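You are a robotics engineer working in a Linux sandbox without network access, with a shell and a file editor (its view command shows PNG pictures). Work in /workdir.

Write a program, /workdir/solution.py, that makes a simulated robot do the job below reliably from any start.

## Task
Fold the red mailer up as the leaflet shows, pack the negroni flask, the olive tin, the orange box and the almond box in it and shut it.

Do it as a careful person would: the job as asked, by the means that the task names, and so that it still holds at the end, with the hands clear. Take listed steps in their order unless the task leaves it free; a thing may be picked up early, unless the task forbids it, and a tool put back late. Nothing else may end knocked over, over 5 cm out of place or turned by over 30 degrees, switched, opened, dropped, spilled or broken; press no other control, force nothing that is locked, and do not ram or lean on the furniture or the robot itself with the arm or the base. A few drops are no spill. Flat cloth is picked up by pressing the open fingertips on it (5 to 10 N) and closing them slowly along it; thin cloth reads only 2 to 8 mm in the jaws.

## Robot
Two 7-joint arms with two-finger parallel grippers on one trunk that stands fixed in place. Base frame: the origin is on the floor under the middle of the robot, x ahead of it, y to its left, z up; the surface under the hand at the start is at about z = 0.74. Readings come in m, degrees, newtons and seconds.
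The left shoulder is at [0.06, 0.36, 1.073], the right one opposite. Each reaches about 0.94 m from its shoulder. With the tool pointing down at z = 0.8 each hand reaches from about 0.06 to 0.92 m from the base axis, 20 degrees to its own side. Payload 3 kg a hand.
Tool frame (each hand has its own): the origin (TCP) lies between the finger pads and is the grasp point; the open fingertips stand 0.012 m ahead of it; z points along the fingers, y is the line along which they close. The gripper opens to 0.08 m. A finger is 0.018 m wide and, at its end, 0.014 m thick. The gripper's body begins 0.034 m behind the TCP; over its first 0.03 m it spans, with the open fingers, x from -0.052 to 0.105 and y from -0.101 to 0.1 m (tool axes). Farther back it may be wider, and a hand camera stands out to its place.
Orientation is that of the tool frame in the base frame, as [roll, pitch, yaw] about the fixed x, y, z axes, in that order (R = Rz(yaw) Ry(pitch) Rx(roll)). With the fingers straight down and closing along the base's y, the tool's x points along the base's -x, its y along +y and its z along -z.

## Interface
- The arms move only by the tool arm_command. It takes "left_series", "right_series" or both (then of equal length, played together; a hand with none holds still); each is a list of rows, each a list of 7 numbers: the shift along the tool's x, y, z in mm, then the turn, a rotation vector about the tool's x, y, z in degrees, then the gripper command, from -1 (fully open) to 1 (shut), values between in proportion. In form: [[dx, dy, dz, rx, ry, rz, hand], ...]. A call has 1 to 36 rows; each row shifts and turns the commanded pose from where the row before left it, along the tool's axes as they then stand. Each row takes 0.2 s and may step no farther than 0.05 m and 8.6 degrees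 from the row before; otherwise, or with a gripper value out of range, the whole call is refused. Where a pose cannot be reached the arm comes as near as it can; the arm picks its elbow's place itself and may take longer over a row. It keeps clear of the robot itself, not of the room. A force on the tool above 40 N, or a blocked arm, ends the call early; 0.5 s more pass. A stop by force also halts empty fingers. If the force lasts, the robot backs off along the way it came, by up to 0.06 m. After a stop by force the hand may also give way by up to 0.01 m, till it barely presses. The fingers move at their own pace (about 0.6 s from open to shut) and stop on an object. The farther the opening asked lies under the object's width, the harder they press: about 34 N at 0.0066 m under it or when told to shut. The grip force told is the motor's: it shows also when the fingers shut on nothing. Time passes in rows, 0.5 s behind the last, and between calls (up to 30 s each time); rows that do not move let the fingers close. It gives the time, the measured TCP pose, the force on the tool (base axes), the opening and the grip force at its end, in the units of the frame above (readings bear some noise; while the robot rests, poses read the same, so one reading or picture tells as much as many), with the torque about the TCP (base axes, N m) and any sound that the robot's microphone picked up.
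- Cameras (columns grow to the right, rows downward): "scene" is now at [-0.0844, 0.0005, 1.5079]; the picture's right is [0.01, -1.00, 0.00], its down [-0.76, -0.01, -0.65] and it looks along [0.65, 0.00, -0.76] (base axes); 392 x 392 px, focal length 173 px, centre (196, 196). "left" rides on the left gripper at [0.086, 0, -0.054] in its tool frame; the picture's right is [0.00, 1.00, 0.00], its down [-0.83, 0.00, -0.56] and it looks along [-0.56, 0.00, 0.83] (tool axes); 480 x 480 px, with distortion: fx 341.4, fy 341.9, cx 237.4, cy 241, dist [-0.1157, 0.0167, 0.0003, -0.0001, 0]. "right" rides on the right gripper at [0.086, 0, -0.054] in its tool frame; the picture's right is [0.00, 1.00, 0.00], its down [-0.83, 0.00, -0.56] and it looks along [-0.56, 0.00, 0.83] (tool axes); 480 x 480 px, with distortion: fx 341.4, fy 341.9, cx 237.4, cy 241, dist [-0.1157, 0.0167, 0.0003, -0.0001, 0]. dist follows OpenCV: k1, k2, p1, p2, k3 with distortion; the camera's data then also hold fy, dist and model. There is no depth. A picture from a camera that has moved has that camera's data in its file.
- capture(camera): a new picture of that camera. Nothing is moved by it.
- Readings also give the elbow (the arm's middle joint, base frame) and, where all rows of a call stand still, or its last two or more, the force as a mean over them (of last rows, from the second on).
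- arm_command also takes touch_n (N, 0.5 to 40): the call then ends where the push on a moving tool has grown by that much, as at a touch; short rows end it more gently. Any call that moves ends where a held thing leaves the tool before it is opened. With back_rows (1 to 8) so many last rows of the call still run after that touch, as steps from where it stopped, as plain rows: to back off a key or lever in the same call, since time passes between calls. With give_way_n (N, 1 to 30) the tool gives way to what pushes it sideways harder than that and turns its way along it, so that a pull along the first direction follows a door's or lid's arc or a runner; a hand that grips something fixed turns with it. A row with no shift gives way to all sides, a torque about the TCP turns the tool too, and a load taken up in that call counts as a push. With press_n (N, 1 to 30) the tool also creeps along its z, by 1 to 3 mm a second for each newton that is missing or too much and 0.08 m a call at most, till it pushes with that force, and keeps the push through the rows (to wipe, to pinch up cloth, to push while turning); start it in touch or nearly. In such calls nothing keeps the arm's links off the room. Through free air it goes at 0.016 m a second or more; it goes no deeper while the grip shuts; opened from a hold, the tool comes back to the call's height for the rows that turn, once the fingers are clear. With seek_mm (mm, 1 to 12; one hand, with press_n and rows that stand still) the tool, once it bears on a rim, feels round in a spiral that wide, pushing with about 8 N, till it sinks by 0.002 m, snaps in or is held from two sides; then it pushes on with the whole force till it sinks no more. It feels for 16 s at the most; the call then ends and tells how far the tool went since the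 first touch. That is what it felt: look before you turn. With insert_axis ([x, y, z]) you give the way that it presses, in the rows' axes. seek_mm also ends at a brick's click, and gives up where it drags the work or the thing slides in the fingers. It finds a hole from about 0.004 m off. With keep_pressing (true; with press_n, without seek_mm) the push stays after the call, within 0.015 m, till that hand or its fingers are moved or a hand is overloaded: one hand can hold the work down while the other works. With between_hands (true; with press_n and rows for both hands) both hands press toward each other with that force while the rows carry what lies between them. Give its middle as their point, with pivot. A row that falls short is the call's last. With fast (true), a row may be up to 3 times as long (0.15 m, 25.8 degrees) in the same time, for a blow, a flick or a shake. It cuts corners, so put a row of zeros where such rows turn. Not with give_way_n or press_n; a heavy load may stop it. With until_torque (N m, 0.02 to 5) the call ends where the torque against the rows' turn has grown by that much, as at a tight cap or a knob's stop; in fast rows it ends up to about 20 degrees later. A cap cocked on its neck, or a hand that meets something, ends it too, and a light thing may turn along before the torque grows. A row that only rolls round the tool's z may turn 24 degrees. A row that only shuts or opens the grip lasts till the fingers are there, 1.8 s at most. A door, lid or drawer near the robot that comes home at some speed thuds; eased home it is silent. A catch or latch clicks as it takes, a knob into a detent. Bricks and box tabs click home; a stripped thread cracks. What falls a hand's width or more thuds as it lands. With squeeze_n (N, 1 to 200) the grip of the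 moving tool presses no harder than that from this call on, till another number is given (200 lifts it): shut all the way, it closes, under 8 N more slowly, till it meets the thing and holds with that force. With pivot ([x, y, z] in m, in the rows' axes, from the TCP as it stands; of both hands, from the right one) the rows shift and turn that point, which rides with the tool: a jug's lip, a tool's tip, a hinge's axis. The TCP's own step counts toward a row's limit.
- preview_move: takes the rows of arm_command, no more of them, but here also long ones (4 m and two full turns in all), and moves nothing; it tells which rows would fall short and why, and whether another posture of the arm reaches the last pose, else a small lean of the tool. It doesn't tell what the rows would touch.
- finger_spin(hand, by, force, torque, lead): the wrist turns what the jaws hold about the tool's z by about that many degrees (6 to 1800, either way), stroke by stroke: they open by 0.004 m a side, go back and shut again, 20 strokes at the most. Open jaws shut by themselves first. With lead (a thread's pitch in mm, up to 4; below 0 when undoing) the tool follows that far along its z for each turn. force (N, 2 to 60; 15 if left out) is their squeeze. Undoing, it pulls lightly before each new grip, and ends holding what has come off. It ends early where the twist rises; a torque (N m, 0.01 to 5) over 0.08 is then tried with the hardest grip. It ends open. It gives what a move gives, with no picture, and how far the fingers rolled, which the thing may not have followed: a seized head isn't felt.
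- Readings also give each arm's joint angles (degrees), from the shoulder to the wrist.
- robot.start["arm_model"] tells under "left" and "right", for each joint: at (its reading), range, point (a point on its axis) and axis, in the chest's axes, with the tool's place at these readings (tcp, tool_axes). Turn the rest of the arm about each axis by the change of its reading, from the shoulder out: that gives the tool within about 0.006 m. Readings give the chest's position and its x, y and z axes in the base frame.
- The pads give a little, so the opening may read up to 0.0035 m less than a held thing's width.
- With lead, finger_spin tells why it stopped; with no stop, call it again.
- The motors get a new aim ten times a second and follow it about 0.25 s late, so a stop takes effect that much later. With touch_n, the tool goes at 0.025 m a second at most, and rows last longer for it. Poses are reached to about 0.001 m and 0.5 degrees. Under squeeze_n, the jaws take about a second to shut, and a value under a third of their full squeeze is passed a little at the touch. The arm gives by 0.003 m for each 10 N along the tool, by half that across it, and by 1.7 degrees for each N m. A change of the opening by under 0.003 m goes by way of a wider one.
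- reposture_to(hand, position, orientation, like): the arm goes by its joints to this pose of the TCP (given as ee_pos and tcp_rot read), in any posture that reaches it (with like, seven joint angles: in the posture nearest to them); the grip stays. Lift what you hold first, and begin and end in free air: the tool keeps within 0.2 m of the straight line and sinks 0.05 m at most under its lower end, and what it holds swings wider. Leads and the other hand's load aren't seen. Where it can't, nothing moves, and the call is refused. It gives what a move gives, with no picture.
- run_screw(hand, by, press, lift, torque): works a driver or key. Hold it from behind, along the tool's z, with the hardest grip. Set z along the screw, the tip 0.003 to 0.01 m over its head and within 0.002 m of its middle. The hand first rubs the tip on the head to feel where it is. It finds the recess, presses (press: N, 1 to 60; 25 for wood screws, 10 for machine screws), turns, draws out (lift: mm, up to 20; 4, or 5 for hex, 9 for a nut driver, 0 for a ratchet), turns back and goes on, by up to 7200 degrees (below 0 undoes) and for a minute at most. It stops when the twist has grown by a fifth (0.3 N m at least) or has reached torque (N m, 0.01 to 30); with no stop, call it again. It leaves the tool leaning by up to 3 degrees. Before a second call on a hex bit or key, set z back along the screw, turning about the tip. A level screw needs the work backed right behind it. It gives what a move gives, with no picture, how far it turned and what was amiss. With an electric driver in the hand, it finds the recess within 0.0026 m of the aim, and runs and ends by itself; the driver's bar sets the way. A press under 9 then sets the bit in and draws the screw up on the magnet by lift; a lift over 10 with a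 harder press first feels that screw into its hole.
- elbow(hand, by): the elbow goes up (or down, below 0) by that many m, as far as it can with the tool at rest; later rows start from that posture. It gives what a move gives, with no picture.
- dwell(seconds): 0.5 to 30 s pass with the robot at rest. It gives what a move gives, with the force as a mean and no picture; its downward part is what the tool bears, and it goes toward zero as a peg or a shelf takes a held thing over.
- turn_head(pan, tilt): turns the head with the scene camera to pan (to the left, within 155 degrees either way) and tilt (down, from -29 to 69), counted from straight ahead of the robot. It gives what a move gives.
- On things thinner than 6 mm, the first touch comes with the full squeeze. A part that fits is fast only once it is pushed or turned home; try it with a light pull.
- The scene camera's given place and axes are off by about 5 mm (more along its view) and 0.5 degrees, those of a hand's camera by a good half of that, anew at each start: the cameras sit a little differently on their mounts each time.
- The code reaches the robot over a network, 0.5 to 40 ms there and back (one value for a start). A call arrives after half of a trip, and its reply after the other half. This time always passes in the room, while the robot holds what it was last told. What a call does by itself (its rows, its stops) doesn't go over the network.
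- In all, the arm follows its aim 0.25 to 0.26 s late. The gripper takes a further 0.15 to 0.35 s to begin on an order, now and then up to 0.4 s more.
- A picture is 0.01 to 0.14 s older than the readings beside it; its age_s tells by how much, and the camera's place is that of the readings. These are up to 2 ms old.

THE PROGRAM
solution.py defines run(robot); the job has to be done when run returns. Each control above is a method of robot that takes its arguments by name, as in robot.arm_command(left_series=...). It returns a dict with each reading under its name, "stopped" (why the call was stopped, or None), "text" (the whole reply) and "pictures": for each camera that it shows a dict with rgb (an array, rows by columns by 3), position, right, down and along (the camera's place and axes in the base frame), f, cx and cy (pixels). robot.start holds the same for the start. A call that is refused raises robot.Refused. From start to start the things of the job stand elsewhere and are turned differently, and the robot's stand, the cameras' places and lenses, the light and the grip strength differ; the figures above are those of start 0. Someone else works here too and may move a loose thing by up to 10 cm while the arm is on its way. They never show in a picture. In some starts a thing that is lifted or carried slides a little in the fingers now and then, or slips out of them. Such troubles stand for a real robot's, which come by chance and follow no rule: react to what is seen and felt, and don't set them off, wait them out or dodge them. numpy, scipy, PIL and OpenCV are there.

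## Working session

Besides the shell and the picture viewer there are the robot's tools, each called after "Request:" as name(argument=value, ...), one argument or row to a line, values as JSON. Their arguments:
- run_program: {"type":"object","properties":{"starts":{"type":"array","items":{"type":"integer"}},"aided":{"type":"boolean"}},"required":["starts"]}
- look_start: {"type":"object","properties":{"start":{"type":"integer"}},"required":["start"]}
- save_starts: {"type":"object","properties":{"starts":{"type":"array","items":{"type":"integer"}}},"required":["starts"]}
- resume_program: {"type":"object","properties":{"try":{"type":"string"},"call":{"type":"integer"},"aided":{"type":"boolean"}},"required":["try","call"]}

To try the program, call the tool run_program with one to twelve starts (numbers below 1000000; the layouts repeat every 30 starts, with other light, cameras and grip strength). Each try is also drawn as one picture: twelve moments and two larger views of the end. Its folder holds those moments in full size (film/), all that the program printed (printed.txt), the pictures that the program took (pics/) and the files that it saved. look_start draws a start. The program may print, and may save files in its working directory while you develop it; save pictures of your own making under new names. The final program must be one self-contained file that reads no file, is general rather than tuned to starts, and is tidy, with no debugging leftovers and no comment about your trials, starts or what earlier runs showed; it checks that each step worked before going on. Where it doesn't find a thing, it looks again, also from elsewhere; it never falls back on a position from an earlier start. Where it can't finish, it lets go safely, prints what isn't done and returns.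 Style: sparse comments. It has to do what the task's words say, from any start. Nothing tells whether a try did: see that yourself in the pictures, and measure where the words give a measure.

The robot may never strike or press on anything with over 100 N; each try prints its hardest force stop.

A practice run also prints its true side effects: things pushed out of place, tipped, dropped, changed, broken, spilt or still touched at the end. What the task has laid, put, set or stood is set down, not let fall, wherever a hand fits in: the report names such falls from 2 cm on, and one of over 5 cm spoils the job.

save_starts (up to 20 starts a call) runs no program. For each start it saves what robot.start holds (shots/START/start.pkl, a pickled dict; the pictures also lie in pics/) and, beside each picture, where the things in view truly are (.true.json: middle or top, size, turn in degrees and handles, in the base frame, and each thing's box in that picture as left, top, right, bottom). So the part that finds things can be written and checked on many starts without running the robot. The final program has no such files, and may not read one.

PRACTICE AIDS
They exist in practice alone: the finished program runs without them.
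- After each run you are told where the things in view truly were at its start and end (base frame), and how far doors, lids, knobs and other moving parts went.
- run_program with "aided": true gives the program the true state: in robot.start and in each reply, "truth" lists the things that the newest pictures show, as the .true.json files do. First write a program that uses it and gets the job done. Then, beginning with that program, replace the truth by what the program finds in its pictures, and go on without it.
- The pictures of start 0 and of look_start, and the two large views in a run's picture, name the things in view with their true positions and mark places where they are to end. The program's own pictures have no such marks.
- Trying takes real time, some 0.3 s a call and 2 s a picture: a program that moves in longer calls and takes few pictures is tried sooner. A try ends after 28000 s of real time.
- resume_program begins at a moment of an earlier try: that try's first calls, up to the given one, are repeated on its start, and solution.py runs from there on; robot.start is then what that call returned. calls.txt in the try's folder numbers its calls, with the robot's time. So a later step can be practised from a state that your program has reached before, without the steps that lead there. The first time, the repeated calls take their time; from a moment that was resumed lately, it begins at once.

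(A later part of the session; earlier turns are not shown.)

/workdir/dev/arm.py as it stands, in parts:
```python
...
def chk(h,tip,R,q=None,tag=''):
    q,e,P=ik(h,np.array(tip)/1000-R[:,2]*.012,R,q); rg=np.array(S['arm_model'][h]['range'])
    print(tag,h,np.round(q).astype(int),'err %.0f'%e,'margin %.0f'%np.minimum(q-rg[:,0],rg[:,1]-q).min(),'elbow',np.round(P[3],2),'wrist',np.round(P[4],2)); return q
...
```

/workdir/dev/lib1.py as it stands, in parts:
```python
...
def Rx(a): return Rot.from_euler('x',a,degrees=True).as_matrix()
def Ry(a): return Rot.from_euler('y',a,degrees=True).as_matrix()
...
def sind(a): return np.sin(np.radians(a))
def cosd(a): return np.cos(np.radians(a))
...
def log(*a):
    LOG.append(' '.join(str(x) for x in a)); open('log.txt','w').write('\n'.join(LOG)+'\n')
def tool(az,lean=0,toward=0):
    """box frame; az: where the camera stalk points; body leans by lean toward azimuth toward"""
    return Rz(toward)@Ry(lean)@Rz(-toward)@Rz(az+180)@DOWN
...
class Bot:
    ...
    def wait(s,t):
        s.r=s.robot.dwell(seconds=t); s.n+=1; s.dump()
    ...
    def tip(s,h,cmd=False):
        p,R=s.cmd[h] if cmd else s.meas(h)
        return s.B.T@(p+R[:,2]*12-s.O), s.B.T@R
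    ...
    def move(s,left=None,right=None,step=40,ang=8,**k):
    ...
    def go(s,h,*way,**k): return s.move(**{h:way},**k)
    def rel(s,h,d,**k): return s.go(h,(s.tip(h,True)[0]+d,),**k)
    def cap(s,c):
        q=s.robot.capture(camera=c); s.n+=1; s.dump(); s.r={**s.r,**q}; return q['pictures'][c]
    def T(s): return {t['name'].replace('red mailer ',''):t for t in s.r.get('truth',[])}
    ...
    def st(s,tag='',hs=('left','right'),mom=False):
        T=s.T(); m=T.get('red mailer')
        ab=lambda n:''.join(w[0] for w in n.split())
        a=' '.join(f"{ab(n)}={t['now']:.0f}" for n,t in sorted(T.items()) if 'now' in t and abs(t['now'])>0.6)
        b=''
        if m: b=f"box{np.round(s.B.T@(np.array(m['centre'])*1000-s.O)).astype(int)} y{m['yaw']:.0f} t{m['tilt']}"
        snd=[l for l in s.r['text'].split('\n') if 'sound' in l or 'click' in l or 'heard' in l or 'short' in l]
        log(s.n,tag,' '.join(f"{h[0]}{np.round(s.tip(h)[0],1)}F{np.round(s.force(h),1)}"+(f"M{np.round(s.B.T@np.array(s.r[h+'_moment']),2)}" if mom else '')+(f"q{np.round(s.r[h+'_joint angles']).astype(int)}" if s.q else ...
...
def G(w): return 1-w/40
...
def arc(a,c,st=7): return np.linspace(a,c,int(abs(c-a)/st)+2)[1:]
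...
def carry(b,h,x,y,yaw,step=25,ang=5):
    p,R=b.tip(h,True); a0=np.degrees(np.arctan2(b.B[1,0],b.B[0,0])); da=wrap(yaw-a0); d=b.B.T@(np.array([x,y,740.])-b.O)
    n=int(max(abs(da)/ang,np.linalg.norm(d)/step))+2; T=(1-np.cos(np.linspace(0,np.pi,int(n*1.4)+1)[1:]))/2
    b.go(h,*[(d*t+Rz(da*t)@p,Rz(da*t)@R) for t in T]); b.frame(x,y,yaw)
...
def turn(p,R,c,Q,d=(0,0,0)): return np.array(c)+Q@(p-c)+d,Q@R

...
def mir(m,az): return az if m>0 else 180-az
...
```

```bash
cd /workdir; cat dev/e.py; echo ------; cat dev/arm.py; echo -----; cat dev/mont.py; ls runs | tail -8; ls start0/pics
```

```text
def main(robot):
    b=Bot(robot); backwall2(b,154)
    unhold(b,'left')
    b.move(left=[((-175,-40,110),),((-110,-62,110),tool(180,20,180),G(40))],right=[((-40,260,220),tool(90))]); b.cap('scene'); fit_flat2(b)
    pinch(b,'left',-65,180,27,20,180); b.st('pinch')
    b.rel('left',[0,0,2]); b.go('right',((0,420,220),)); carry(b,'left',540,-30,180); carry(b,'left',540,-30,-90); b.rel('left',[0,0,-2]); b.cap('scene'); b.st('carried')
    b.q=True
    ears(b,1); b.cap('scene')
def fit_flat2(b):
    T=b.T(); a=np.array(T['left inner wall']['centre'])*1000; c=np.array(T['red mailer']['centre'])*1000; d=c-a
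    b.frame(c[0],c[1],np.degrees(np.arctan2(d[1],d[0]))); log(b.O,d)
------
import pickle,numpy as np,sys
sys.path.insert(0,'/workdir/dev')
from lib1 import *
S=pickle.load(open('/workdir/shots/11/start.pkl','rb'))
def rod(a,t):
    K=np.array([[0,-a[2],a[1]],[a[2],0,-a[0]],[-a[1],a[0],0]]); return np.eye(3)+np.sin(t)*K+(1-np.cos(t))*K@K
def fk(h,q):
    m=S['arm_model'][h]; R=np.eye(3); t=np.array([0,0,1.073]); P=[];A=[]
    for p,a,q0,qi in zip(np.array(m['point']),np.array(m['axis']),m['at'],q):
        a=a/np.linalg.norm(a); P.append(R@p+t); A.append(R@a)
        r=rod(a,np.radians(qi-q0)); t=t+R@(p-r@p); R=R@r
    return R@np.array(m['tcp'])+t, R@np.array(m['tool_axes']).T, np.array(P),np.array(A)
def ik(h,p,R,q=None,it=150,null=0.1):
    m=S['arm_model'][h]; rg=np.array(m['range']); home=np.array(m['at']); q=home.copy() if q is None else np.array(q,float)
    for i in range(it):
        x,Q,P,A=fk(h,q); e=np.r_[p-x,0.3*Rot.from_matrix(R@Q.T).as_rotvec()]
        J=np.vstack([np.cross(A,x-P).T,0.3*A.T]); Ji=J.T@np.linalg.inv(J@J.T+1e-4*np.eye(6))
        u=(q-rg.mean(1))/(rg[:,1]-rg[:,0])*2
        d=Ji@e-(np.eye(7)-Ji@J)@(u**7*0.5+0.1*np.radians(q-home)*[1,0,1,0,.3,0,0])*(null if i<it-15 else 0)
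        d*=min(1,0.2/np.abs(d).max()); q=np.clip(q+np.degrees(d),rg[:,0],rg[:,1])
    return q,np.linalg.norm(e)*1000,P
def chk(h,tip,R,q=None,tag=''):
    q,e,P=ik(h,np.array(tip)/1000-R[:,2]*.012,R,q); rg=np.array(S['arm_model'][h]['range'])
    print(tag,h,np.round(q).astype(int),'err %.0f'%e,'margin %.0f'%np.minimum(q-rg[:,0],rg[:,1]-q).min(),'elbow',np.round(P[3],2),'wrist',np.round(P[4],2)); return q
if __name__=='__main__':
    for x in (330,400,470):
      for y in (0,-100):
        for ln in (45,60,-40):
            chk('left',(x,y,740),tool(90,ln,180),tag=(x,y,ln))
def manifold(h,tip,R,n=14,seed=0):
    rs=np.random.RandomState(seed); rg=np.array(S['arm_model'][h]['range']); out=[]
    for i in range(n):
        q0=np.array([rs.uniform(-70,70),rs.uniform(0,50),rs.uniform(-70,70),140,rs.uniform(-130,130),rs.uniform(-20,60),rs.uniform(-150,60)])
        q,e,P=ik(h,np.array(tip)/1000-R[:,2]*.012,R,q0,it=60,null=0.05)
        if e<1: out.append((np.minimum(q-rg[:,0],rg[:,1]-q).min(),q))
    return sorted(out,key=lambda t:-t[0])
-----
import sys,cv2,glob,numpy as np
# usage: mont.py rundir pattern cols scale [rot]
d=sys.argv[1]; pat=sys.argv[2]; cols=int(sys.argv[3]); sc=float(sys.argv[4]); rot=len(sys.argv)>5
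fs=[]
for p in pat.split(','): fs+=sorted(glob.glob(f'{d}/{p}.png'))
fs=[f for f in fs if '/000_' not in f]
ims=[]
for f in fs:
    i=cv2.imread(f)
    if rot and 'scene' not in f: i=cv2.rotate(i,cv2.ROTATE_180)
    i=cv2.resize(i,(int(480*sc),int(480*sc*i.shape[0]/i.shape[1])),interpolation=cv2.INTER_CUBIC if sc>1 else cv2.INTER_AREA)
    i=(255*(i/255.)**0.7).astype(np.uint8)
    cv2.putText(i,f.split('/')[-1][:-4],(4,14),0,0.5,(0,255,255),1); ims.append(i)
H=max(i.shape[0] for i in ims); ims=[np.pad(i,((0,H-i.shape[0]),(0,0),(0,0))) for i in ims]
while len(ims)%cols: ims.append(np.zeros_like(ims[0]))
cv2.imwrite('/workdir/dev/v.png',np.vstack([np.hstack(ims[i:i+cols]) for i in range(0,len(ims),cols)]))
033_start11
034_start11
035_start11
036_start11
037_start11
038_start11
039_start11
040_start11
000_left.json
000_left.png
000_right.json
000_right.png
000_scene.json
000_scene.png
```

```bash
cd /workdir; ls runs/040_start11 runs/040_start11/pics runs/040_start11/film; dev/lg; cat dev/top.py; cat dev/rect.py
```

```text
runs/040_start11:
calls.txt
film
film.png
log.txt
pics
printed.txt
solution.py
state.pkl

runs/040_start11/film:
00_82s.png
01_88s.png
02_94s.png
03_100s.png
04_106s.png
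05_109s.png
06_116s.png
07_125s.png
08_126s.png
09_135s.png
10_137s.png
11_137s.png

runs/040_start11/pics:
101_scene.json
101_scene.png
113_scene.json
113_scene.png
119_scene.json
119_scene.png
20:16:03
64 over l[-151. -23.3 89.1]F[0.9 -0.3 -0.8] r[-38.8 264.5 51.5]F[0.4 0.7 -0.5] box[1 -5 11] y-180 t9 bw=2 fw=81 lfe=-12 low=1 l=2
67 hold l[-151.1 -21.9 7.5]F[7.3 -2.4 16.7] r[-38.3 264.2 51.7]F[-0. 0.1 -1.8] box[1 -6 3] y-180 t0 bw=10 fw=81 lfe=-12 low=-1 lwt=1 l=8 tf=2
68 35 l[-151.4 -21.8 7.5]F[6. -2.8 17.6] r[-39.5 237.8 111.8]F[0.6 1.7 -1.7] box[1 -6 5] y-180 t1 bw=23 fw=81 lfe=-12 low=-2 lwt=2 l=12 tf=3
69 70 l[-151.5 -21.8 7.5]F[4.5 -2.1 16.8] r[-39.8 123.4 167.2]F[0.5 0.9 -0.3] box[1 -7 2] y-180 t0 bw=61 fw=81 lfe=-12 l=12 tf=2
70 100 l[-151.5 -21.5 7.5]F[3.6 -1.4 16.1] r[-40.1 44.4 93.8]F[0.2 2.1 2.2] box[1 -7 2] y-180 t0 bw=95 fw=81 lfe=-12 l=10 tf=1
71 125 l[-151.6 -21.3 7.4]F[3.9 -0.1 15.5] r[-40. 34.6 39.6]F[0.7 2.1 2.5] box[1 -7 1] y-180 t0 bw=123 fw=81 lfe=-12 l=4 tf=1
72 154 l[-153.1 -22.2 7.7]F[0.3 -2.6 14.7] r[-40.7 18.1 30.]F[3.7 9.4 18.2] box[-1 -13 1] y178 t0 bw=142 fw=81 lbe=-8 lfe=-12 l=4 rbe=-7 tf=1
73 held l[-153.1 -22.1 7.7]F[0.2 -2. 15.1] r[-40.8 16.1 27.2]F[0.6 1.8 13.3] box[-1 -13 1] y178 t0 bw=146 fw=81 lbe=-21 lfe=-12 l=4 rbe=-21 tf=1
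74 back l[-153.1 -22.1 7.6]F[0.7 -2.2 14.6] r[-40. 123.5 166.]F[-0.5 0.9 0.1] box[-1 -13 2] y178 t0 bw=78 fw=81 lbe=-6 lfe=-12 lwt=1 l=4 tf=1
[426. 133. 740.] [-193. 6. 0.]
82 pinch l[-65.4 -58.7 27.3]F[0.2 -0.1 0.1] r[-47.6 271.6 217.2]F[0.6 0.3 0.3] box[0 0 2] y178 t0 bw=75 fw=90 lbe=-6 lfe=-12 lwt=1 l=4 tf=1
88 carried l[-65. -58.6 27.4]F[-0.4 0.1 0.1] r[255.4 -126.1 219.2]F[0.6 -0.4 0.3] box[1 1 2] y-90 t0 bw=72 fw=90 lbe=-6 lfe=-12 lwt=1 l=4 rfe=-12
89 behind l[-66.4 -57.5 27.6]F[-4.5 -0.3 -1.]q[17 30 21 133 44 9 -98] r[127.7 103. 31.1]F[4. 1.1 0.]q[-17 44 31 113 39 28 -120] box[-4 6 3] y-86 t1 fw=90 lbe=-6 lfe=-12 low=1 lwt=1 rbe=-6 rlw=2
90 45 l[-66. -58.3 27.3]F[-2.3 -1.4 -0.7]q[17 30 21 133 44 10 -98] r[136. 47.4 30.8]F[2.4 1.3 0.2]q[-23 40 37 125 45 23 -126] box[0 0 3] y-90 t1 fw=91 lbe=-6 lfe=-12 low=1 lwt=1 rbe=34 rfe=-12 row=-2
91 95 l[-65.3 -58.5 27.7]F[-0.3 -0.7 1.5]q[19 30 20 133 43 10 -97] r[111.1 23.1 26.1]F[1.2 -0. 0.3]q[29 31 2 130 59 0 -64] box[1 1 3] y-90 t1 bw=86 fw=90 lfe=-12 low=1 lwt=1 rbe=91 rfe=-12 riw=1 row=-2 rwt=1
STOP stopped in row 4 (left hand): the arm was blocked (arm near the other arm); the commanded pose is now the measured one
92 stop l[-65.8 -58.9 27.7]F[-1.3 1.3 0.]q[19 30 20 133 43 10 -97] r[98.1 20.9 26.]F[0.9 0.3 0.4]q[29 31 1 134 32 -4 -27] box[0 1 3] y-90 t1 bw=83 fw=90 lfe=-12 low=1 lwt=1 rbe=109 rfe=-12 riw=1 row=-2 rwt=1
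aborted
import sys,pickle,json,numpy as np,cv2
sys.path.insert(0,'/workdir/dev')
from rect import project
def top(cam,im,k=2.0):
    xs=np.arange(1000,200,-k)/1000; ys=np.arange(700,-700,-k)/1000
    P=np.zeros((len(xs),len(ys),3)); P[...,0]=xs[:,None]; P[...,1]=ys[None]; P[...,2]=0.741
    uv=project(cam,P).astype(np.float32); o=cv2.remap(im,uv[...,0],uv[...,1],cv2.INTER_CUBIC)
    for x in range(300,1000,100):
        cv2.putText(o,str(x),(0,int((1000-x)/k)+4),0,0.35,(255,255,0))
        for y in range(-600,700,100): cv2.circle(o,(int((700-y)/k),int((1000-x)/k)),1,(255,255,0),-1)
    return o
if __name__=='__main__':
    L=[]
    for n in sys.argv[1:]:
        c=pickle.load(open(f'/workdir/shots/{n}/start.pkl','rb'))['pictures']['scene']; o=top(c,c['rgb'][...,::-1].copy()); cv2.putText(o,n,(40,20),0,.6,(0,255,255)); L.append(o)
    cv2.imwrite('/workdir/dev/v.png',np.vstack([np.hstack(L[i:i+2]) for i in range(0,len(L),2)]))
import json,pickle,numpy as np,cv2
def project(cam,P):
    d=P-np.array(cam['position'])
    z=d@np.array(cam['along']); x=d@np.array(cam['right'])/z; y=d@np.array(cam['down'])/z
    if 'dist' in cam:
        k1,k2,p1,p2,k3=cam['dist']; r2=x*x+y*y; s=1+k1*r2+k2*r2*r2+k3*r2**3
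        x,y=x*s+2*p1*x*y+p2*(r2+2*x*x), y*s+p1*(r2+2*y*y)+2*p2*x*y
    return np.stack([cam['f']*x+cam['cx'],cam.get('fy',cam['f'])*y+cam['cy']],-1)
if __name__=='__main__':
    d='runs/004_start11/pics/010_left'
    cam=json.load(open(d+'.json')); im=cv2.imread(d+'.png')
    a=np.radians(-97); X=np.array([np.cos(a),np.sin(a),0]);Y=np.array([-np.sin(a),np.cos(a),0]);c=np.array([0.482,-0.016,0.742])
    k=3
    xs=np.arange(-240*k,240*k)/k/1000; ys=np.arange(300*k,-130*k,-1)/k/1000
    P=c+xs[None,:,None]*X+ys[:,None,None]*Y
    uv=project(cam,P).astype(np.float32)
    o=cv2.remap(im,uv[...,0],uv[...,1],cv2.INTER_CUBIC)
    o=np.clip(o*1.6,0,255).astype(np.uint8)
    for x in range(-240,240,20):
        cv2.putText(o,str(x),((x+240)*k-10,12),0,0.4,(255,255,255))
        for y in range(-120,300,20): cv2.circle(o,((x+240)*k,(300-y)*k),1,(255,255,0),-1)
    for y in range(-120,300,20): cv2.putText(o,str(y),(0,(300-y)*k+4),0,0.4,(255,255,255))
    cv2.imwrite('dev/v.png',o)
```

View /workdir/start0/pics/000_scene.png

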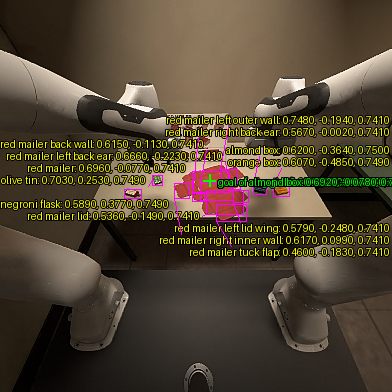

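View /workdir/runs/040_start11/film.png

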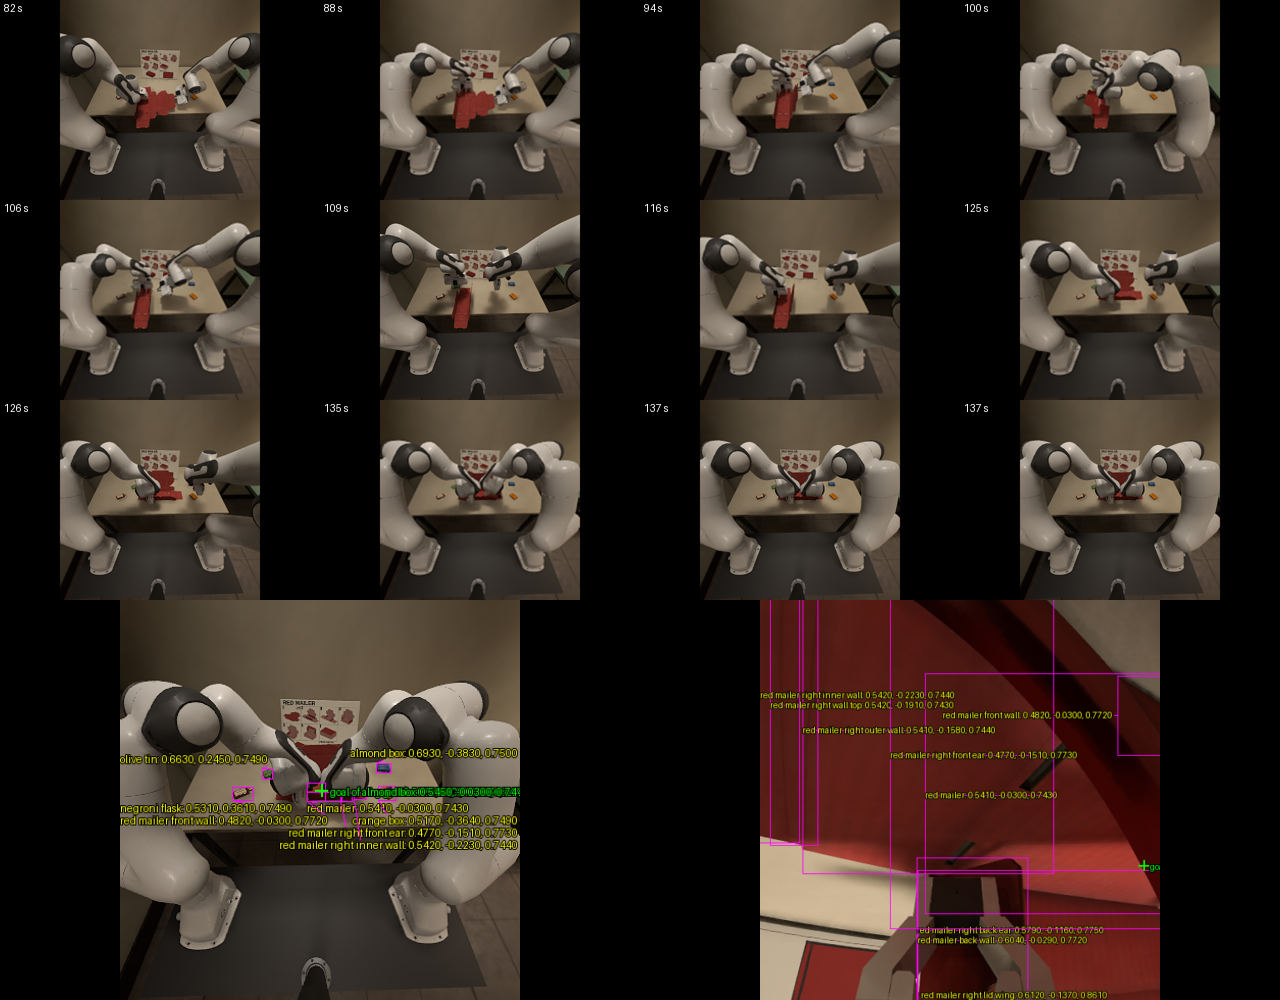

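```bash
cd /workdir; ls pics | head; grep -l leaflet -r runs/*/pics/*.json 2>/dev/null | head -3; ls runs/001*/pics runs/002*/pics runs/003*/pics runs/004*/pics | head -60; python3 -c "
import json
for t in json.load(open('shots/11/pics/000_scene.true.json')): print(t)
" | cut -c1-420 | head -12
```

```text
runs/002_start1/pics:
000_left.json
000_left.png
000_right.json
000_right.png
000_scene.json
000_scene.png

runs/004_start11/pics:
000_left.json
000_left.png
000_right.json
000_right.png
000_scene.json
000_scene.png
003_left.json
003_left.png
006_left.json
006_left.png
008_left.json
008_left.png
010_left.json
010_left.png
013_left.json
013_left.png
015_left.json
015_left.png
time_s
thingsls: cannot access 'runs/001*/pics': No such file or directory
ls: cannot access 'runs/003*/pics': No such file or directory
```

```bash
cd /workdir; python3 - <<'E'
import json,sys
sys.path.insert(0,'dev')
for t in json.load(open('shots/11/pics/000_scene.true.json'))['things']:
    if 'right' in t['name'] or 'mailer' not in t['name'] or t['name'] in('red mailer','red mailer lid','red mailer tuck flap'): print({k:v for k,v in t.items() if k not in('box',)})
from arm import *
for x in (550,610):
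  for ln in (30,45,58):
    q=chk('right',(x,-130,767),tool(90,ln,-90),q=[0,30,0,125,40,30,60],tag=(x,ln))
    q=chk('left',(x,130,767),tool(-90,ln,90),q=[0,30,0,125,-40,30,-150],tag=(x,ln))
  chk('left',(x-59,65,767),tool(90,20,90),tag='hold')
  chk('right',(x-59,-65,767),tool(-90,20,-90),tag='hold')
  chk('right',(x,-95,767),tool(180,0,-90),tag='vert')
E
```

```text
{'name': 'red mailer', 'centre': [0.482, -0.016, 0.741], 'size': [0.196, 0.118, 0.003], 'yaw': -97.0, 'tilt': 0, 'foot_top_z': [0.74, 0.743]}
{'name': 'negroni flask', 'centre': [0.531, 0.361, 0.749], 'size': [0.095, 0.044, 0.019], 'yaw': -60.0, 'tilt': 0, 'foot_top_z': [0.74, 0.759]}
{'name': 'olive tin', 'centre': [0.663, 0.245, 0.749], 'size': [0.07, 0.046, 0.019], 'yaw': -61.0, 'tilt': 0, 'foot_top_z': [0.74, 0.759]}
{'name': 'orange box', 'centre': [0.517, -0.364, 0.749], 'size': [0.07, 0.046, 0.018], 'yaw': -146.0, 'tilt': 0, 'foot_top_z': [0.74, 0.758]}
{'name': 'almond box', 'centre': [0.693, -0.383, 0.75], 'size': [0.068, 0.044, 0.02], 'yaw': -96.0, 'tilt': 0, 'foot_top_z': [0.74, 0.76]}
{'name': 'red mailer right back ear', 'centre': [0.554, -0.147, 0.741], 'handles': [[0.548, -0.167, 0.741]], 'moves': 'turns', 'axis': [-0.99, 0.12, 0.0], 'pivot': [0.559, -0.121, 0.741], 'now': 0.0, 'shut_open': [90.0, 0.0]}
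{'name': 'red mailer right lid wing', 'centre': [0.645, -0.145, 0.741], 'handles': [[0.654, -0.167, 0.741]], 'moves': 'turns', 'axis': [-0.99, 0.12, 0.0], 'pivot': [0.644, -0.124, 0.741], 'now': 0.0, 'shut_open': [90.0, 0.0]}
{'name': 'red mailer right inner wall', 'centre': [0.459, -0.208, 0.741], 'handles': [[0.457, -0.229, 0.741]], 'moves': 'turns', 'axis': [-0.99, 0.12, 0.0], 'pivot': [0.463, -0.179, 0.741], 'now': 0.0, 'shut_open': [90.0, 0.0]}
{'name': 'red mailer right wall top', 'centre': [0.463, -0.176, 0.741], 'moves': 'turns', 'axis': [-0.99, 0.12, 0.0], 'pivot': [0.463, -0.173, 0.741], 'now': 0.0, 'shut_open': [90.0, 0.0]}
{'name': 'red mailer right outer wall', 'centre': [0.467, -0.144, 0.741], 'moves': 'turns', 'axis': [-0.99, 0.12, 0.0], 'pivot': [0.47, -0.114, 0.741], 'now': -0.0, 'shut_open': [90.0, 0.0]}
(550, 30) right [  7  31  15 128  61  24  52] err 0 margin 46 elbow [ 0.29 -0.31  1.3 ] wrist [ 0.48 -0.19  0.98]
(550, 30) left [ -60   86   68  126  -83   43 -209] err 22 margin 0 elbow [0.29 0.6  1.07] wrist [0.5  0.3  0.92]
(550, 45) right [  1  33  15 126  76  36  34] err 0 margin 48 elbow [ 0.3  -0.33  1.29] wrist [ 0.5  -0.23  0.97]
(550, 45) left [ -69   99   68  126  -82   42 -209] err 82 margin 0 elbow [0.24 0.62 0.99] wrist [0.49 0.34 0.88]
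(550, 58) right [ -3  37  15 124  82  49  25] err 0 margin 50 elbow [ 0.31 -0.35  1.28] wrist [ 0.51 -0.27  0.95]
(550, 58) left [ -75   99   65  126  -74   36 -209] err 154 margin 0 elbow [0.21 0.64 0.99] wrist [0.48 0.37 0.86]
hold left [  3  31  29 136  26   7 -88] err 0 margin 38 elbow [0.28 0.31 1.31] wrist [0.4  0.14 0.97]
hold right [  3  31  29 136  26   7 -88] err 0 margin 38 elbow [ 0.28 -0.31  1.31] wrist [ 0.4  -0.14  0.97]
vert right [ 20  31   8 124 -10  25  35] err 0 margin 50 elbow [ 0.28 -0.27  1.3 ] wrist [ 0.48 -0.15  0.99]
(610, 30) right [  8  36  12 117  52  28  60] err 0 margin 57 elbow [ 0.31 -0.31  1.28] wrist [ 0.53 -0.2   0.98]
(610, 30) left [ -57   97   75  114  -84   54 -209] err 49 margin 0 elbow [0.3  0.58 1.01] wrist [0.56 0.3  0.92]
(610, 45) right [  0  39  15 115  68  38  42] err 0 margin 59 elbow [ 0.32 -0.34  1.27] wrist [ 0.55 -0.24  0.97]
(610, 45) left [ -63   99   72  115  -77   45 -209] err 107 margin 0 elbow [0.27 0.6  1.  ] wrist [0.55 0.34 0.9 ]
(610, 58) right [ -4  42  15 113  75  50  32] err 0 margin 57 elbow [ 0.33 -0.36  1.25] wrist [ 0.56 -0.28  0.95]
(610, 58) left [ -68   99   70  116  -70   39 -209] err 170 margin 0 elbow [0.25 0.62 1.  ] wrist [0.54 0.38 0.88]
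hold left [  4  35  25 126  19  14 -84] err 0 margin 47 elbow [0.3  0.31 1.29] wrist [0.46 0.15 0.97]
hold right [  4  35  25 126  19  14 -84] err 0 margin 47 elbow [ 0.3  -0.31  1.29] wrist [ 0.46 -0.15  0.97]
vert right [ 19  37   7 112  -8  31  31] err 0 margin 62 elbow [ 0.3  -0.27  1.27] wrist [ 0.53 -0.14  0.99]
```

```bash
cd /workdir; cat >> dev/lib1.py <<'E'
def sidep(m,X,Y,z,ln,w): return (m*X,Y,z),tool(mir(m,180),ln,mir(m,0)),G(w)
def ears2(b,m,Xe=80,ln=58,z=27):
    h='right' if m>0 else 'left'; S=lambda X,Y,w: sidep(m,X,Y,z,ln,w)
    b.go(h,sidep(m,230,0,90,ln,80))
    for s,y0 in ((1,50),(-1,-46)):
        b.go(h,S(175,y0,80),S(137,y0,80),step=30); b.st('astride')
        b.go(h,S(135,20*s,80),S(131,10*s,60),S(122,0,40),(None,),(None,),step=10); b.st('45')
        b.go(h,S(Xe,0,40),(None,),(None,),step=10); b.st('in'); b.cap('left' if m>0 else 'right')
        b.go(h,S(165,0,40)); b.st('out')
def lifted(b,h,p0,R0,m,z,rx,ry):
    return turn(p0,R0,np.array([p0[0],-59,0]),Ry(-m*ry)@Rx(rx),(0,0,z))
E
dev/mk 040 82 <<'E'
def main(robot):
    b=Bot(robot)
    b.rel('left',[0,0,2]); b.go('right',((0,420,220),)); carry(b,'left',560,0,180); carry(b,'left',610,0,-90); b.rel('left',[0,0,-2]); b.cap('scene'); b.st('carried')
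    b.q=True
    b.go('right',((260,-40,150),tool(-90,20,0))); b.st('mid')
    ears2(b,1); b.q=False
    p0,R0=b.tip('left',True)
    b.go('right',sidep(1,245,0,16,52,0))
    for z,rx,ry in ((20,8,5),(35,15,7)):
        b.go('left',lifted(b,'left',p0,R0,1,z,rx,ry),step=15,ang=4); b.wait(0.5); b.cap('left'); b.st('lifted'); log(b.T().get('right inner wall'))
E
```

```text
(no output)
```

Request:
resume_program(
  try="040_start11",
  call=82,
  aided=true,
)

```text
start 11: the program ran to its end; ended at 153 s after 25 calls; force stops 0; side effects: parcel front is still touched; picture: runs/041_start11/film.png
truly, at the start (base frame, m): red mailer middle [0.482, -0.016, 0.741], turned -97.0 degrees; negroni flask middle [0.531, 0.361, 0.749], turned -60.0 degrees; red mailer inside top [0.486, -0.017, 0.743], turned -97.0 degrees; olive tin middle [0.663, 0.245, 0.749], turned -61.0 degrees; orange box middle [0.517, -0.364, 0.749], turned -146.0 degrees; almond box middle [0.693, -0.383, 0.75], turned -96.0 degrees; red mailer right back ear middle [0.554, -0.147, 0.741], turned to 0.0 degrees (shut 90.0, open 0.0); red mailer right lid wing middle [0.645, -0.145, 0.741], turned to 0.0 degrees (shut 90.0, open 0.0); red mailer left inner wall middle [0.505, 0.175, 0.741], turned to 0.0 degrees (shut 90.0, open 0.0); red mailer left wall top middle [0.501, 0.143, 0.741], turned to 0.0 degrees (shut 90.0, open 0.0); red mailer right inner wall middle [0.459, -0.208, 0.741], turned to 0.0 degrees (shut 90.0, open 0.0); red mailer right wall top middle [0.463, -0.176, 0.741], turned to 0.0 degrees (shut 90.0, open 0.0); red mailer left back ear middle [0.583, 0.093, 0.741], turned to 0.0 degrees (shut 90.0, open 0.0); red mailer right outer wall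 middle [0.467, -0.144, 0.741], turned to -0.0 degrees (shut 90.0, open 0.0); red mailer left outer wall middle [0.497, 0.111, 0.741], turned to -0.0 degrees (shut 90.0, open 0.0); red mailer left lid wing middle [0.67, 0.07, 0.741], turned to 0.0 degrees (shut 90.0, open 0.0)
truly, at the end (base frame, m): red mailer middle [0.609, -0.001, 0.771], turned -90.0 degrees; negroni flask middle [0.531, 0.361, 0.749], turned -60.0 degrees; red mailer inside top [0.613, -0.001, 0.772], turned -90.0 degrees; olive tin middle [0.649, 0.276, 0.749], turned -87.0 degrees; orange box middle [0.517, -0.364, 0.749], turned -146.0 degrees; red mailer left front ear middle [0.539, 0.123, 0.796], turned to -11.5 degrees (shut 90.0, open 0.0); red mailer right inner wall middle [0.609, -0.193, 0.795], turned to 0.1 degrees (shut 90.0, open 0.0); red mailer front wall middle [0.544, 0.004, 0.813], turned to 62.3 degrees (shut 90.0, open 0.0); red mailer right wall top middle [0.609, -0.161, 0.791], turned to 0.2 degrees (shut 90.0, open 0.0); red mailer left outer wall middle [0.609, 0.126, 0.757], turned to 3.1 degrees (shut 90.0, open 0.0); red mailer right outer wall middle [0.609, -0.128, 0.787], turned to 0.4 degrees (shut 90.0, open 0.0); red mailer right back ear middle [0.668, -0.113, 0.804], turned to 39.1 degrees (shut 90.0, open 0.0); red mailer back wall middle [0.683, 0.0, 0.783], turned to 70.4 degrees (shut 90.0, open 0.0); red mailer right front ear middle [0.57, -0.09, 0.83], turned to 89.1 degrees (shut 90.0, open 0.0); red mailer lid middle [0.728, 0.009, 0.857], turned to 1.9 degrees (shut 90.0, open 0.0); red mailer right lid wing middle [0.728, -0.098, 0.871], turned to 0.2 degrees (shut 90.0, open 0.0)
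truly, parts that move: red mailer right back ear turns from 90 (shut) to 0 (open) degrees: 0 at the start, -21.5 to 98.2 on the way, 39.1 at the end; red mailer right lid wing turns from 90 (shut) to 0 (open) degrees: 0 at the start, 0 to 0.2 on the way, 0.2 at the end; red mailer left inner wall turns from 90 (shut) to 0 (open) degrees: 0 at the start, 0 to 0.9 on the way, 0.9 at the end; red mailer left wall top turns from 90 (shut) to 0 (open) degrees: 0 at the start, 0 to 2.6 on the way, 1.2 at the end; red mailer right inner wall turns from 90 (shut) to 0 (open) degrees: 0 at the start, 0 to 0.1 on the way, 0.1 at the end; red mailer right wall top turns from 90 (shut) to 0 (open) degrees: 0 at the start, 0 to 0.3 on the way, 0.2 at the end; red mailer left back ear turns from 90 (shut) to 0 (open) degrees: 0 at the start, -21.5 to 0.5 on the way, -5.9 at the end; red mailer right outer wall turns from 90 (shut) to 0 (open) degrees: -0 at the start, -1.4 to 0.4 on the way, 0.4 at the end
```

```bash
cd /workdir; dev/lg; python3 dev/mont.py $(ls -d runs/* | tail -1) 'pics/*' 3 0.8
```

```text
20:23:18
88 carried l[-64.9 -58.2 27.2]F[0.1 -0. 0.2] r[284.7 -196.1 219.3]F[0.2 0.7 -0.1] box[1 1 2] y-90 t0 bw=72 fw=90 lbe=-6 lfe=-12 l=2 rfe=-12
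89 mid l[-64.8 -58.4 27.2]F[0.4 -0.2 -1.]q[16 33 15 125 36 17 -97] r[258.3 -38.7 149.4]F[-0.2 -0.6 0.8]q[-29 13 36 134 21 35 -11] box[1 1 2] y-90 t0 bw=71 fw=90 lbe=-6 lfe=-12 l=2 rfe=-12
91 astride l[-65. -58.4 27.2]F[0.3 0.8 0.3]q[15 33 15 125 36 17 -97] r[136.7 51. 26.2]F[-0. -0.5 0.5]q[-21 53 33 105 55 41 44] box[1 1 2] y-90 t0 fw=90 lbe=-6 lfe=-12 rbe=-6 rfe=-12
92 45 l[-65.2 -58. 27.1]F[-1.3 -0.8 1.4]q[16 33 15 125 36 17 -97] r[121.3 0.1 25.3]F[0. 0.7 0.5]q[-23 49 36 114 61 36 38] box[1 0 2] y-90 t0 fw=90 lbe=-6 lfe=-12 rbe=64 rfe=-12
93 in l[-69.7 -55.6 27.7]F[-8.9 2.2 0.3]q[16 33 14 125 36 16 -96] r[81.7 -0.9 28.1]F[7.5 -3.5 4.9]q[-19 50 38 113 62 34 40] box[-11 11 2] y-84 t0 bw=87 fw=89 lfe=-12 rbe=98 rfe=-51
95 out l[-64.8 -57.9 27.2]F[-0.3 0.2 0.2]q[15 33 15 125 36 17 -97] r[165.7 0.4 27.3]F[0.6 -0.3 0.8]q[-27 48 35 116 58 40 38] box[1 1 2] y-90 t0 fw=90 lbe=-6 lfe=-12 rbe=49 rfe=-23
96 astride l[-64.9 -58.1 27.3]F[0.6 -0.6 0.4]q[15 33 15 125 36 17 -97] r[136.8 -46.8 26.5]F[-0.1 -1. -0.1]q[-28 46 39 123 65 35 32] box[1 1 2] y-90 t0 fw=90 lbe=-6 lfe=-12 rbe=49 rfe=-23
97 45 l[-66.3 -57.3 27.2]F[-2.4 1.9 0.2]q[15 33 15 125 36 16 -96] r[123.2 0.2 26.9]F[3.1 -1.7 2.1]q[-23 49 36 115 61 36 38] box[-4 6 2] y-87 t0 fw=89 lbe=-6 lfe=-12 rbe=49 rfe=50
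98 in l[-68.6 -56.8 27.1]F[-6.5 1.8 0.8]q[16 33 15 125 36 16 -96] r[81.7 1.4 28.8]F[5.4 -3. 3.3]q[-20 50 38 113 62 33 39] box[-12 12 2] y-82 t0 bw=75 fw=89 lfe=-12 rbe=86 rfe=171
100 out l[-64.9 -58.4 27.1]F[-0.3 -0.4 0.7]q[15 33 15 125 36 17 -97] r[163.7 0. 27.1]F[-0.7 0.5 0.2]q[-26 47 34 116 59 40 37] box[1 1 2] y-90 t0 fw=90 lbe=-6 lfe=-12 rbe=39 rfe=90
104 lifted l[-67.4 -62.1 45.7]F[-0.2 -0.5 -0.5] r[244.8 -1.6 15.4]F[-0. -0.3 1.1] box[1 0 19] y-90 t8 bw=70 fw=76 lbe=-6 lfe=-12 liw=1 low=3 lwt=1 rbe=39
{'name': 'red mailer right inner wall', 'centre': [0.61, -0.193, 0.777], 'handles': [[0.61, -0.214, 0.779]], 'moves': 'turns', 'axis': [-0.99, 0.01, 0.12], 'pivot': [0.61, -0.164, 0.774], 'now': 0.1, 'shut_open': [90.0, 0.0]}
107 lifted l[-68.6 -65. 61.3]F[0.1 -0. -0.3] r[244.8 -1.7 15.4]F[0.1 -0. -0.9] box[1 -1 31] y-90 t15 bw=70 fw=62 lbe=-6 lfe=-12 liw=1 low=3 lwt=1 rbe=39
{'name': 'red mailer right inner wall', 'centre': [0.609, -0.193, 0.795], 'handles': [[0.61, -0.214, 0.798]], 'moves': 'turns', 'axis': [-0.97, 0.03, 0.22], 'pivot': [0.609, -0.164, 0.792], 'now': 0.1, 'shut_open': [90.0, 0.0]}
```

View /workdir/dev/v.png

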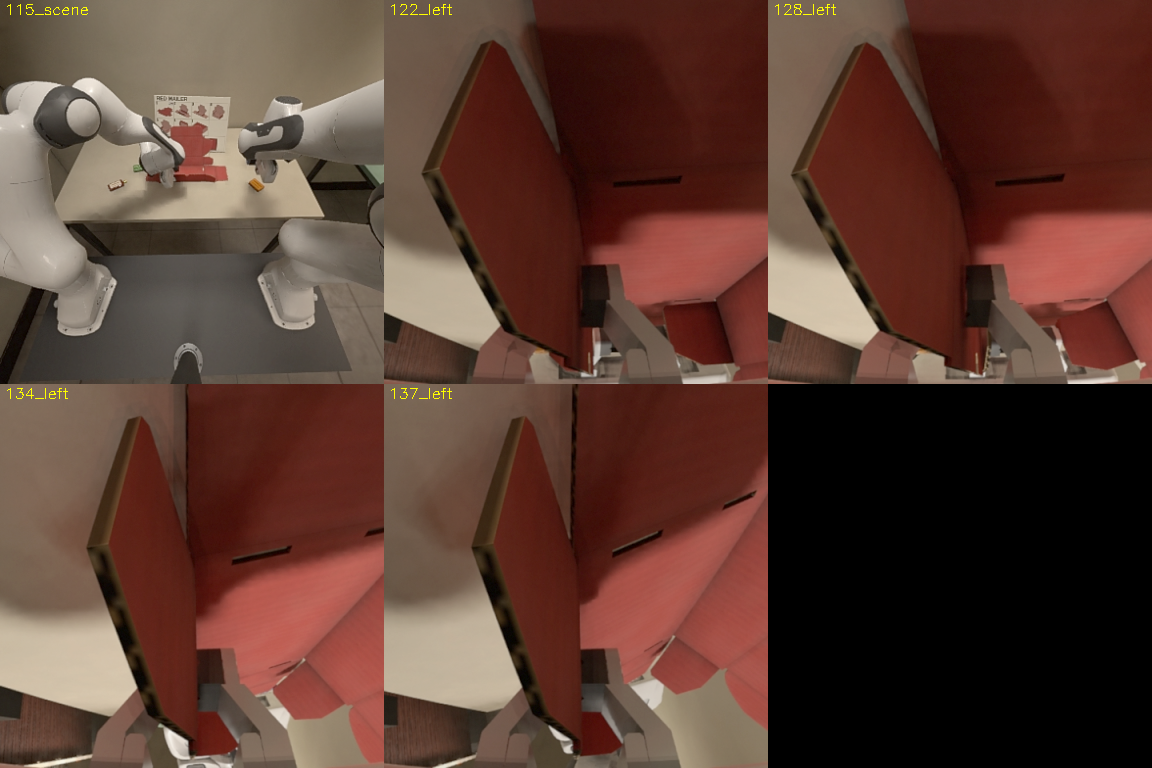

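```bash
cd /workdir; cat >> dev/lib1.py <<'E'
def ears3(b,m,Xe=82,ln=58,z=27):
    h='right' if m>0 else 'left'; S=lambda X,Y,w: sidep(m,X,Y,z,ln,w); N=[(None,),(None,)]
    b.go(h,sidep(m,230,0,90,ln,80))
    for s,y0,y1 in ((-1,-42,-4),(1,50,8)):
        b.go(h,S(175,y0,80),S(140,y0,80),step=30)
        b.go(h,S(138,y1+s*24,70),S(132,y1+s*10,44),S(122,y1,30),S(108,y1,30),*N,step=8); b.st('pulled')
        b.go(h,S(165,y1,30)); b.st('out')
    b.go(h,S(165,4,70),*N,S(132,4,70)); b.go(h,S(120,3,56),S(108,2,40),step=6); b.st('90')
    b.go(h,S(Xe,2,40),*N,step=7); b.st('in')
    b.go(h,S(165,0,40)); b.st('out')
def sideflap(b,m):
    h,o=('right','left') if m>0 else ('left','right'); I=np.interp
    p0,R0=b.tip(o,True); p0[2]=27
    b.move(**{h:[sidep(m,250,0,30,52,0),sidep(m,245,0,14,52,0)],o:[(p0,),lifted(b,o,p0,R0,m,20,8,5)]},step=20,ang=4)
    b.go(h,sidep(m,205,0,14,52,0),step=20); b.st('under')
    b.go(o,(p0,R0),(p0-[0,0,4],),step=8,ang=3); b.st('lowered')
def peg(m,th,ph,r,ln,az,Y=-10,w=0):
    """inner finger's tip edge on the outer face of the inner wall"""
    C=np.array([98.3,1.5])+59.2*np.array([cosd(th),sind(th)])+3.25*np.array([-sind(th),cosd(th)]); a=th+ph
    c=C+r*np.array([cosd(a),sind(a)])+4.7*np.array([sind(a),-cosd(a)])
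    top=9*abs(cosd(az))+(w/2+14)*abs(sind(az)); low=9*abs(cosd(az))+w/2*abs(sind(az))
    c=c+(top if a<180-ln else low if w>5 else -top)*np.array([cosd(ln),-sind(ln)])
    return (m*c[0],Y,c[1]),tool(mir(m,az),ln,mir(m,0)),G(w)
E
dev/mk 041 89 <<'E'
def main(robot):
    b=Bot(robot); b.rel('left',[0,0,-4],step=2); b.st('press')
    ears3(b,1); b.cap('scene'); sideflap(b,1); I=np.interp
    P=lambda t: peg(1,t,0,45,I(t,[60,90],[52,40]),I(t,[35,75],[180,270]))
    for a,c in ((8,35),(35,60),(60,75),(75,90)):
        b.go('right',*[P(t) for t in arc(a,c,6)]); b.st(c)
    b.cap('scene')
    Q=lambda f: peg(1,90,f,45,I(f,[0,60],[40,25]),270)
    for a,c in ((0,15),(15,30),(30,60)):
        b.go('right',*[Q(t) for t in arc(a,c,6)]); b.st(('phi',c)); b.cap('right')
E
```

```text
(no output)
```

Request:
resume_program(
  try="041_start11",
  call=89,
  aided=true,
)

```text
start 11: the program ran to its end; ended at 166 s after 27 calls; force stops 0; side effects: parcel front is still touched; picture: runs/042_start11/film.png
truly, at the start (base frame, m): red mailer middle [0.482, -0.016, 0.741], turned -97.0 degrees; negroni flask middle [0.531, 0.361, 0.749], turned -60.0 degrees; red mailer inside top [0.486, -0.017, 0.743], turned -97.0 degrees; olive tin middle [0.663, 0.245, 0.749], turned -61.0 degrees; orange box middle [0.517, -0.364, 0.749], turned -146.0 degrees; almond box middle [0.693, -0.383, 0.75], turned -96.0 degrees; red mailer right back ear middle [0.554, -0.147, 0.741], turned to 0.0 degrees (shut 90.0, open 0.0); red mailer right lid wing middle [0.645, -0.145, 0.741], turned to 0.0 degrees (shut 90.0, open 0.0); red mailer left inner wall middle [0.505, 0.175, 0.741], turned to 0.0 degrees (shut 90.0, open 0.0); red mailer left wall top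 middle [0.501, 0.143, 0.741], turned to 0.0 degrees (shut 90.0, open 0.0); red mailer right inner wall middle [0.459, -0.208, 0.741], turned to 0.0 degrees (shut 90.0, open 0.0); red mailer right wall top middle [0.463, -0.176, 0.741], turned to 0.0 degrees (shut 90.0, open 0.0); red mailer left back ear middle [0.583, 0.093, 0.741], turned to 0.0 degrees (shut 90.0, open 0.0); red mailer right outer wall middle [0.467, -0.144, 0.741], turned to -0.0 degrees (shut 90.0, open 0.0); red mailer left outer wall middle [0.497, 0.111, 0.741], turned to -0.0 degrees (shut 90.0, open 0.0); red mailer left lid wing middle [0.67, 0.07, 0.741], turned to 0.0 degrees (shut 90.0, open 0.0)
truly, at the end (base frame, m): red mailer middle [0.612, -0.002, 0.742], turned -90.0 degrees; negroni flask middle [0.531, 0.361, 0.749], turned -60.0 degrees; red mailer inside top [0.616, -0.002, 0.743], turned -90.0 degrees; olive tin middle [0.65, 0.264, 0.749], turned -77.0 degrees; orange box middle [0.517, -0.364, 0.749], turned -146.0 degrees; almond box middle [0.693, -0.383, 0.75], turned -96.0 degrees; red mailer left front ear middle [0.548, 0.119, 0.77], turned to -11.5 degrees (shut 90.0, open 0.0); red mailer front wall middle [0.553, -0.002, 0.771], turned to 89.5 degrees (shut 90.0, open 0.0); red mailer right front ear middle [0.576, -0.108, 0.771], turned to 65.1 degrees (shut 90.0, open 0.0); red mailer right back ear middle [0.657, -0.11, 0.776], turned to 61.1 degrees (shut 90.0, open 0.0); red mailer left outer wall middle [0.613, 0.126, 0.742], turned to 1.0 degrees (shut 90.0, open 0.0); red mailer right outer wall middle [0.612, -0.13, 0.742], turned to -0.5 degrees (shut 90.0, open 0.0); red mailer right lid wing middle [0.703, -0.111, 0.856], turned to 0.2 degrees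 (shut 90.0, open 0.0); red mailer left wall top middle [0.613, 0.158, 0.742], turned to 0.9 degrees (shut 90.0, open 0.0); red mailer right wall top middle [0.612, -0.163, 0.744], turned to 36.8 degrees (shut 90.0, open 0.0); red mailer back wall middle [0.68, -0.003, 0.77], turned to 73.4 degrees (shut 90.0, open 0.0)
truly, parts that move: red mailer right back ear turns from 90 (shut) to 0 (open) degrees: 0 at the start, -6.5 to 120.8 on the way, 61.1 at the end; red mailer right lid wing turns from 90 (shut) to 0 (open) degrees: 0 at the start, 0 to 0.2 on the way, 0.2 at the end; red mailer left inner wall turns from 90 (shut) to 0 (open) degrees: 0 at the start, 0 to 0.6 on the way, 0.6 at the end; red mailer left wall top turns from 90 (shut) to 0 (open) degrees: 0 at the start, 0 to 0.9 on the way, 0.9 at the end; red mailer right inner wall turns from 90 (shut) to 0 (open) degrees: 0 at the start, -0.8 to 13.4 on the way, -0.2 at the end; red mailer right wall top turns from 90 (shut) to 0 (open) degrees: 0 at the start, -1.1 to 71 on the way, 36.8 at the end; red mailer left back ear turns from 90 (shut) to 0 (open) degrees: 0 at the start, -6.6 to 0 on the way, -6.5 at the end; red mailer right outer wall turns from 90 (shut) to 0 (open) degrees: -0 at the start, -1.8 to 11.3 on the way, -0.5 at the end
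```

```bash
cd /workdir; dev/lg; python3 dev/mont.py $(ls -d runs/* | tail -1) 'pics/*' 3 0.8
```

```text
20:32:41
90 press l[-64.5 -58. 27.1]F[-0.7 0.1 7.] r[258.8 -39. 149.3]F[-0.2 0.7 -0.4] box[2 1 2] y-90 t0 bw=71 fw=90 lbe=-6 lfe=-12 l=2
93 pulled l[-64.7 -57.7 27.1]F[-0.2 -1.4 8.8] r[108. -4.6 25.6]F[0.4 -0.7 0.1] box[1 2 2] y-90 t0 fw=90 lfe=-12 rbe=-6 rfe=82
94 out l[-64.6 -57.6 27.1]F[-0. -0.8 8.1] r[166.1 -3.7 24.9]F[-0.2 0.6 0.5] box[2 2 2] y-90 t0 fw=90 lbe=-6 lfe=-12 rbe=-6 rfe=40
96 pulled l[-65.5 -59. 26.9]F[-2.7 -4.2 8.6] r[111.1 10.9 27.7]F[5.1 4.1 0.8] box[3 -3 2] y-93 t0 fw=90 lfe=-12 rbe=81 rfe=54
97 out l[-64.8 -57.6 26.9]F[-1.3 -0.3 7.8] r[164.9 8.6 27.9]F[-0.6 0.3 0.3] box[2 1 2] y-90 t0 fw=90 lfe=-12 rbe=39 rfe=40
99 90 l[-64.6 -57.3 26.8]F[-0.3 -0.2 8.2] r[108.6 2.6 25.]F[2.2 -0.1 1.2] box[1 2 2] y-90 t0 fw=90 lfe=-12 rbe=82 rfe=82
100 in l[-64.8 -57.2 26.8]F[-0.9 -0.4 8.] r[83.4 3.6 26.2]F[2.1 -0.8 1.] box[1 2 2] y-89 t0 bw=76 fw=90 lfe=-12 rbe=121 rfe=128
101 out l[-64.6 -57.3 26.8]F[-1.9 -2.1 10.8] r[166.7 0.8 26.5]F[-0.4 0.4 -0.9] box[1 2 1] y-90 t0 fw=90 lfe=-12 rbe=61 rfe=65
104 under l[-66.6 -62.1 47.4]F[0.1 -0.3 -1.2] r[206.9 0.3 13.9]F[0.4 0.1 0.1] box[2 0 20] y-90 t9 fw=74 lbe=-6 lfe=-12 low=3 lwt=1 rbe=61 rfe=65 row=1
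105 lowered l[-64.4 -57.4 26.8]F[-1.3 -2.2 6.7] r[206.6 0.3 13.9]F[-0.3 -0.7 -1.4] box[2 2 2] y-90 t0 fw=89 lbe=-6 lfe=-12 low=1 lwt=1 rbe=61 rfe=65 riw=8 row=8 rwt=9
106 35 l[-64.3 -57. 27.4]F[-1.7 -2.2 6.9] r[192. -9.7 52.]F[1.9 1.1 -1.6] box[4 2 4] y-91 t1 fw=88 lbe=-6 lfe=-12 low=2 lwt=1 rbe=61 rfe=66 riw=13 row=11 rwt=34
107 60 l[-64.4 -56.5 27.1]F[-0.4 0.5 6.] r[162.4 -9.4 76.4]F[1.2 0.7 -1.] box[3 2 3] y-91 t1 fw=89 lbe=-6 lfe=-12 low=1 lwt=1 rbe=61 rfe=66 riw=10 row=8 rwt=71
108 75 l[-64.4 -56.4 27.]F[-0.4 2.2 5.5] r[136.7 -10.1 90.1]F[0.2 -0.1 -0.6] box[3 2 2] y-90 t1 fw=90 lbe=-6 lfe=-12 low=1 lwt=1 rbe=61 rfe=65 rwt=37
109 90 l[-64.4 -56.5 27.]F[0.9 1.2 5.4] r[111. -9.5 95.8]F[-1.1 0.3 -0.7] box[2 2 2] y-90 t0 fw=90 lbe=-6 lfe=-12 low=1 lwt=1 rbe=61 rfe=65 rwt=37
111 ('phi', 15) l[-64.4 -56.5 26.9]F[1. 0.9 6.5] r[100.4 -9.4 96.6]F[0.1 0.2 0.] box[2 2 2] y-90 t0 fw=90 lfe=-12 low=1 lwt=1 rbe=61 rfe=65 rwt=37
113 ('phi', 30) l[-64.4 -56.5 26.9]F[1.1 0.3 7.3] r[89.8 -9.7 93.6]F[0.1 -0. 0.1] box[2 2 2] y-90 t0 fw=90 lfe=-12 low=1 lwt=1 rbe=61 rfe=65 rwt=37
115 ('phi', 60) l[-64.4 -56.6 26.9]F[0. 0.8 6.5] r[72.3 -9.8 79.9]F[-0.8 -0.7 0.2] box[2 2 2] y-90 t0 bw=73 fw=90 lfe=-12 low=1 lwt=1 rbe=61 rfe=65 rwt=37
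```

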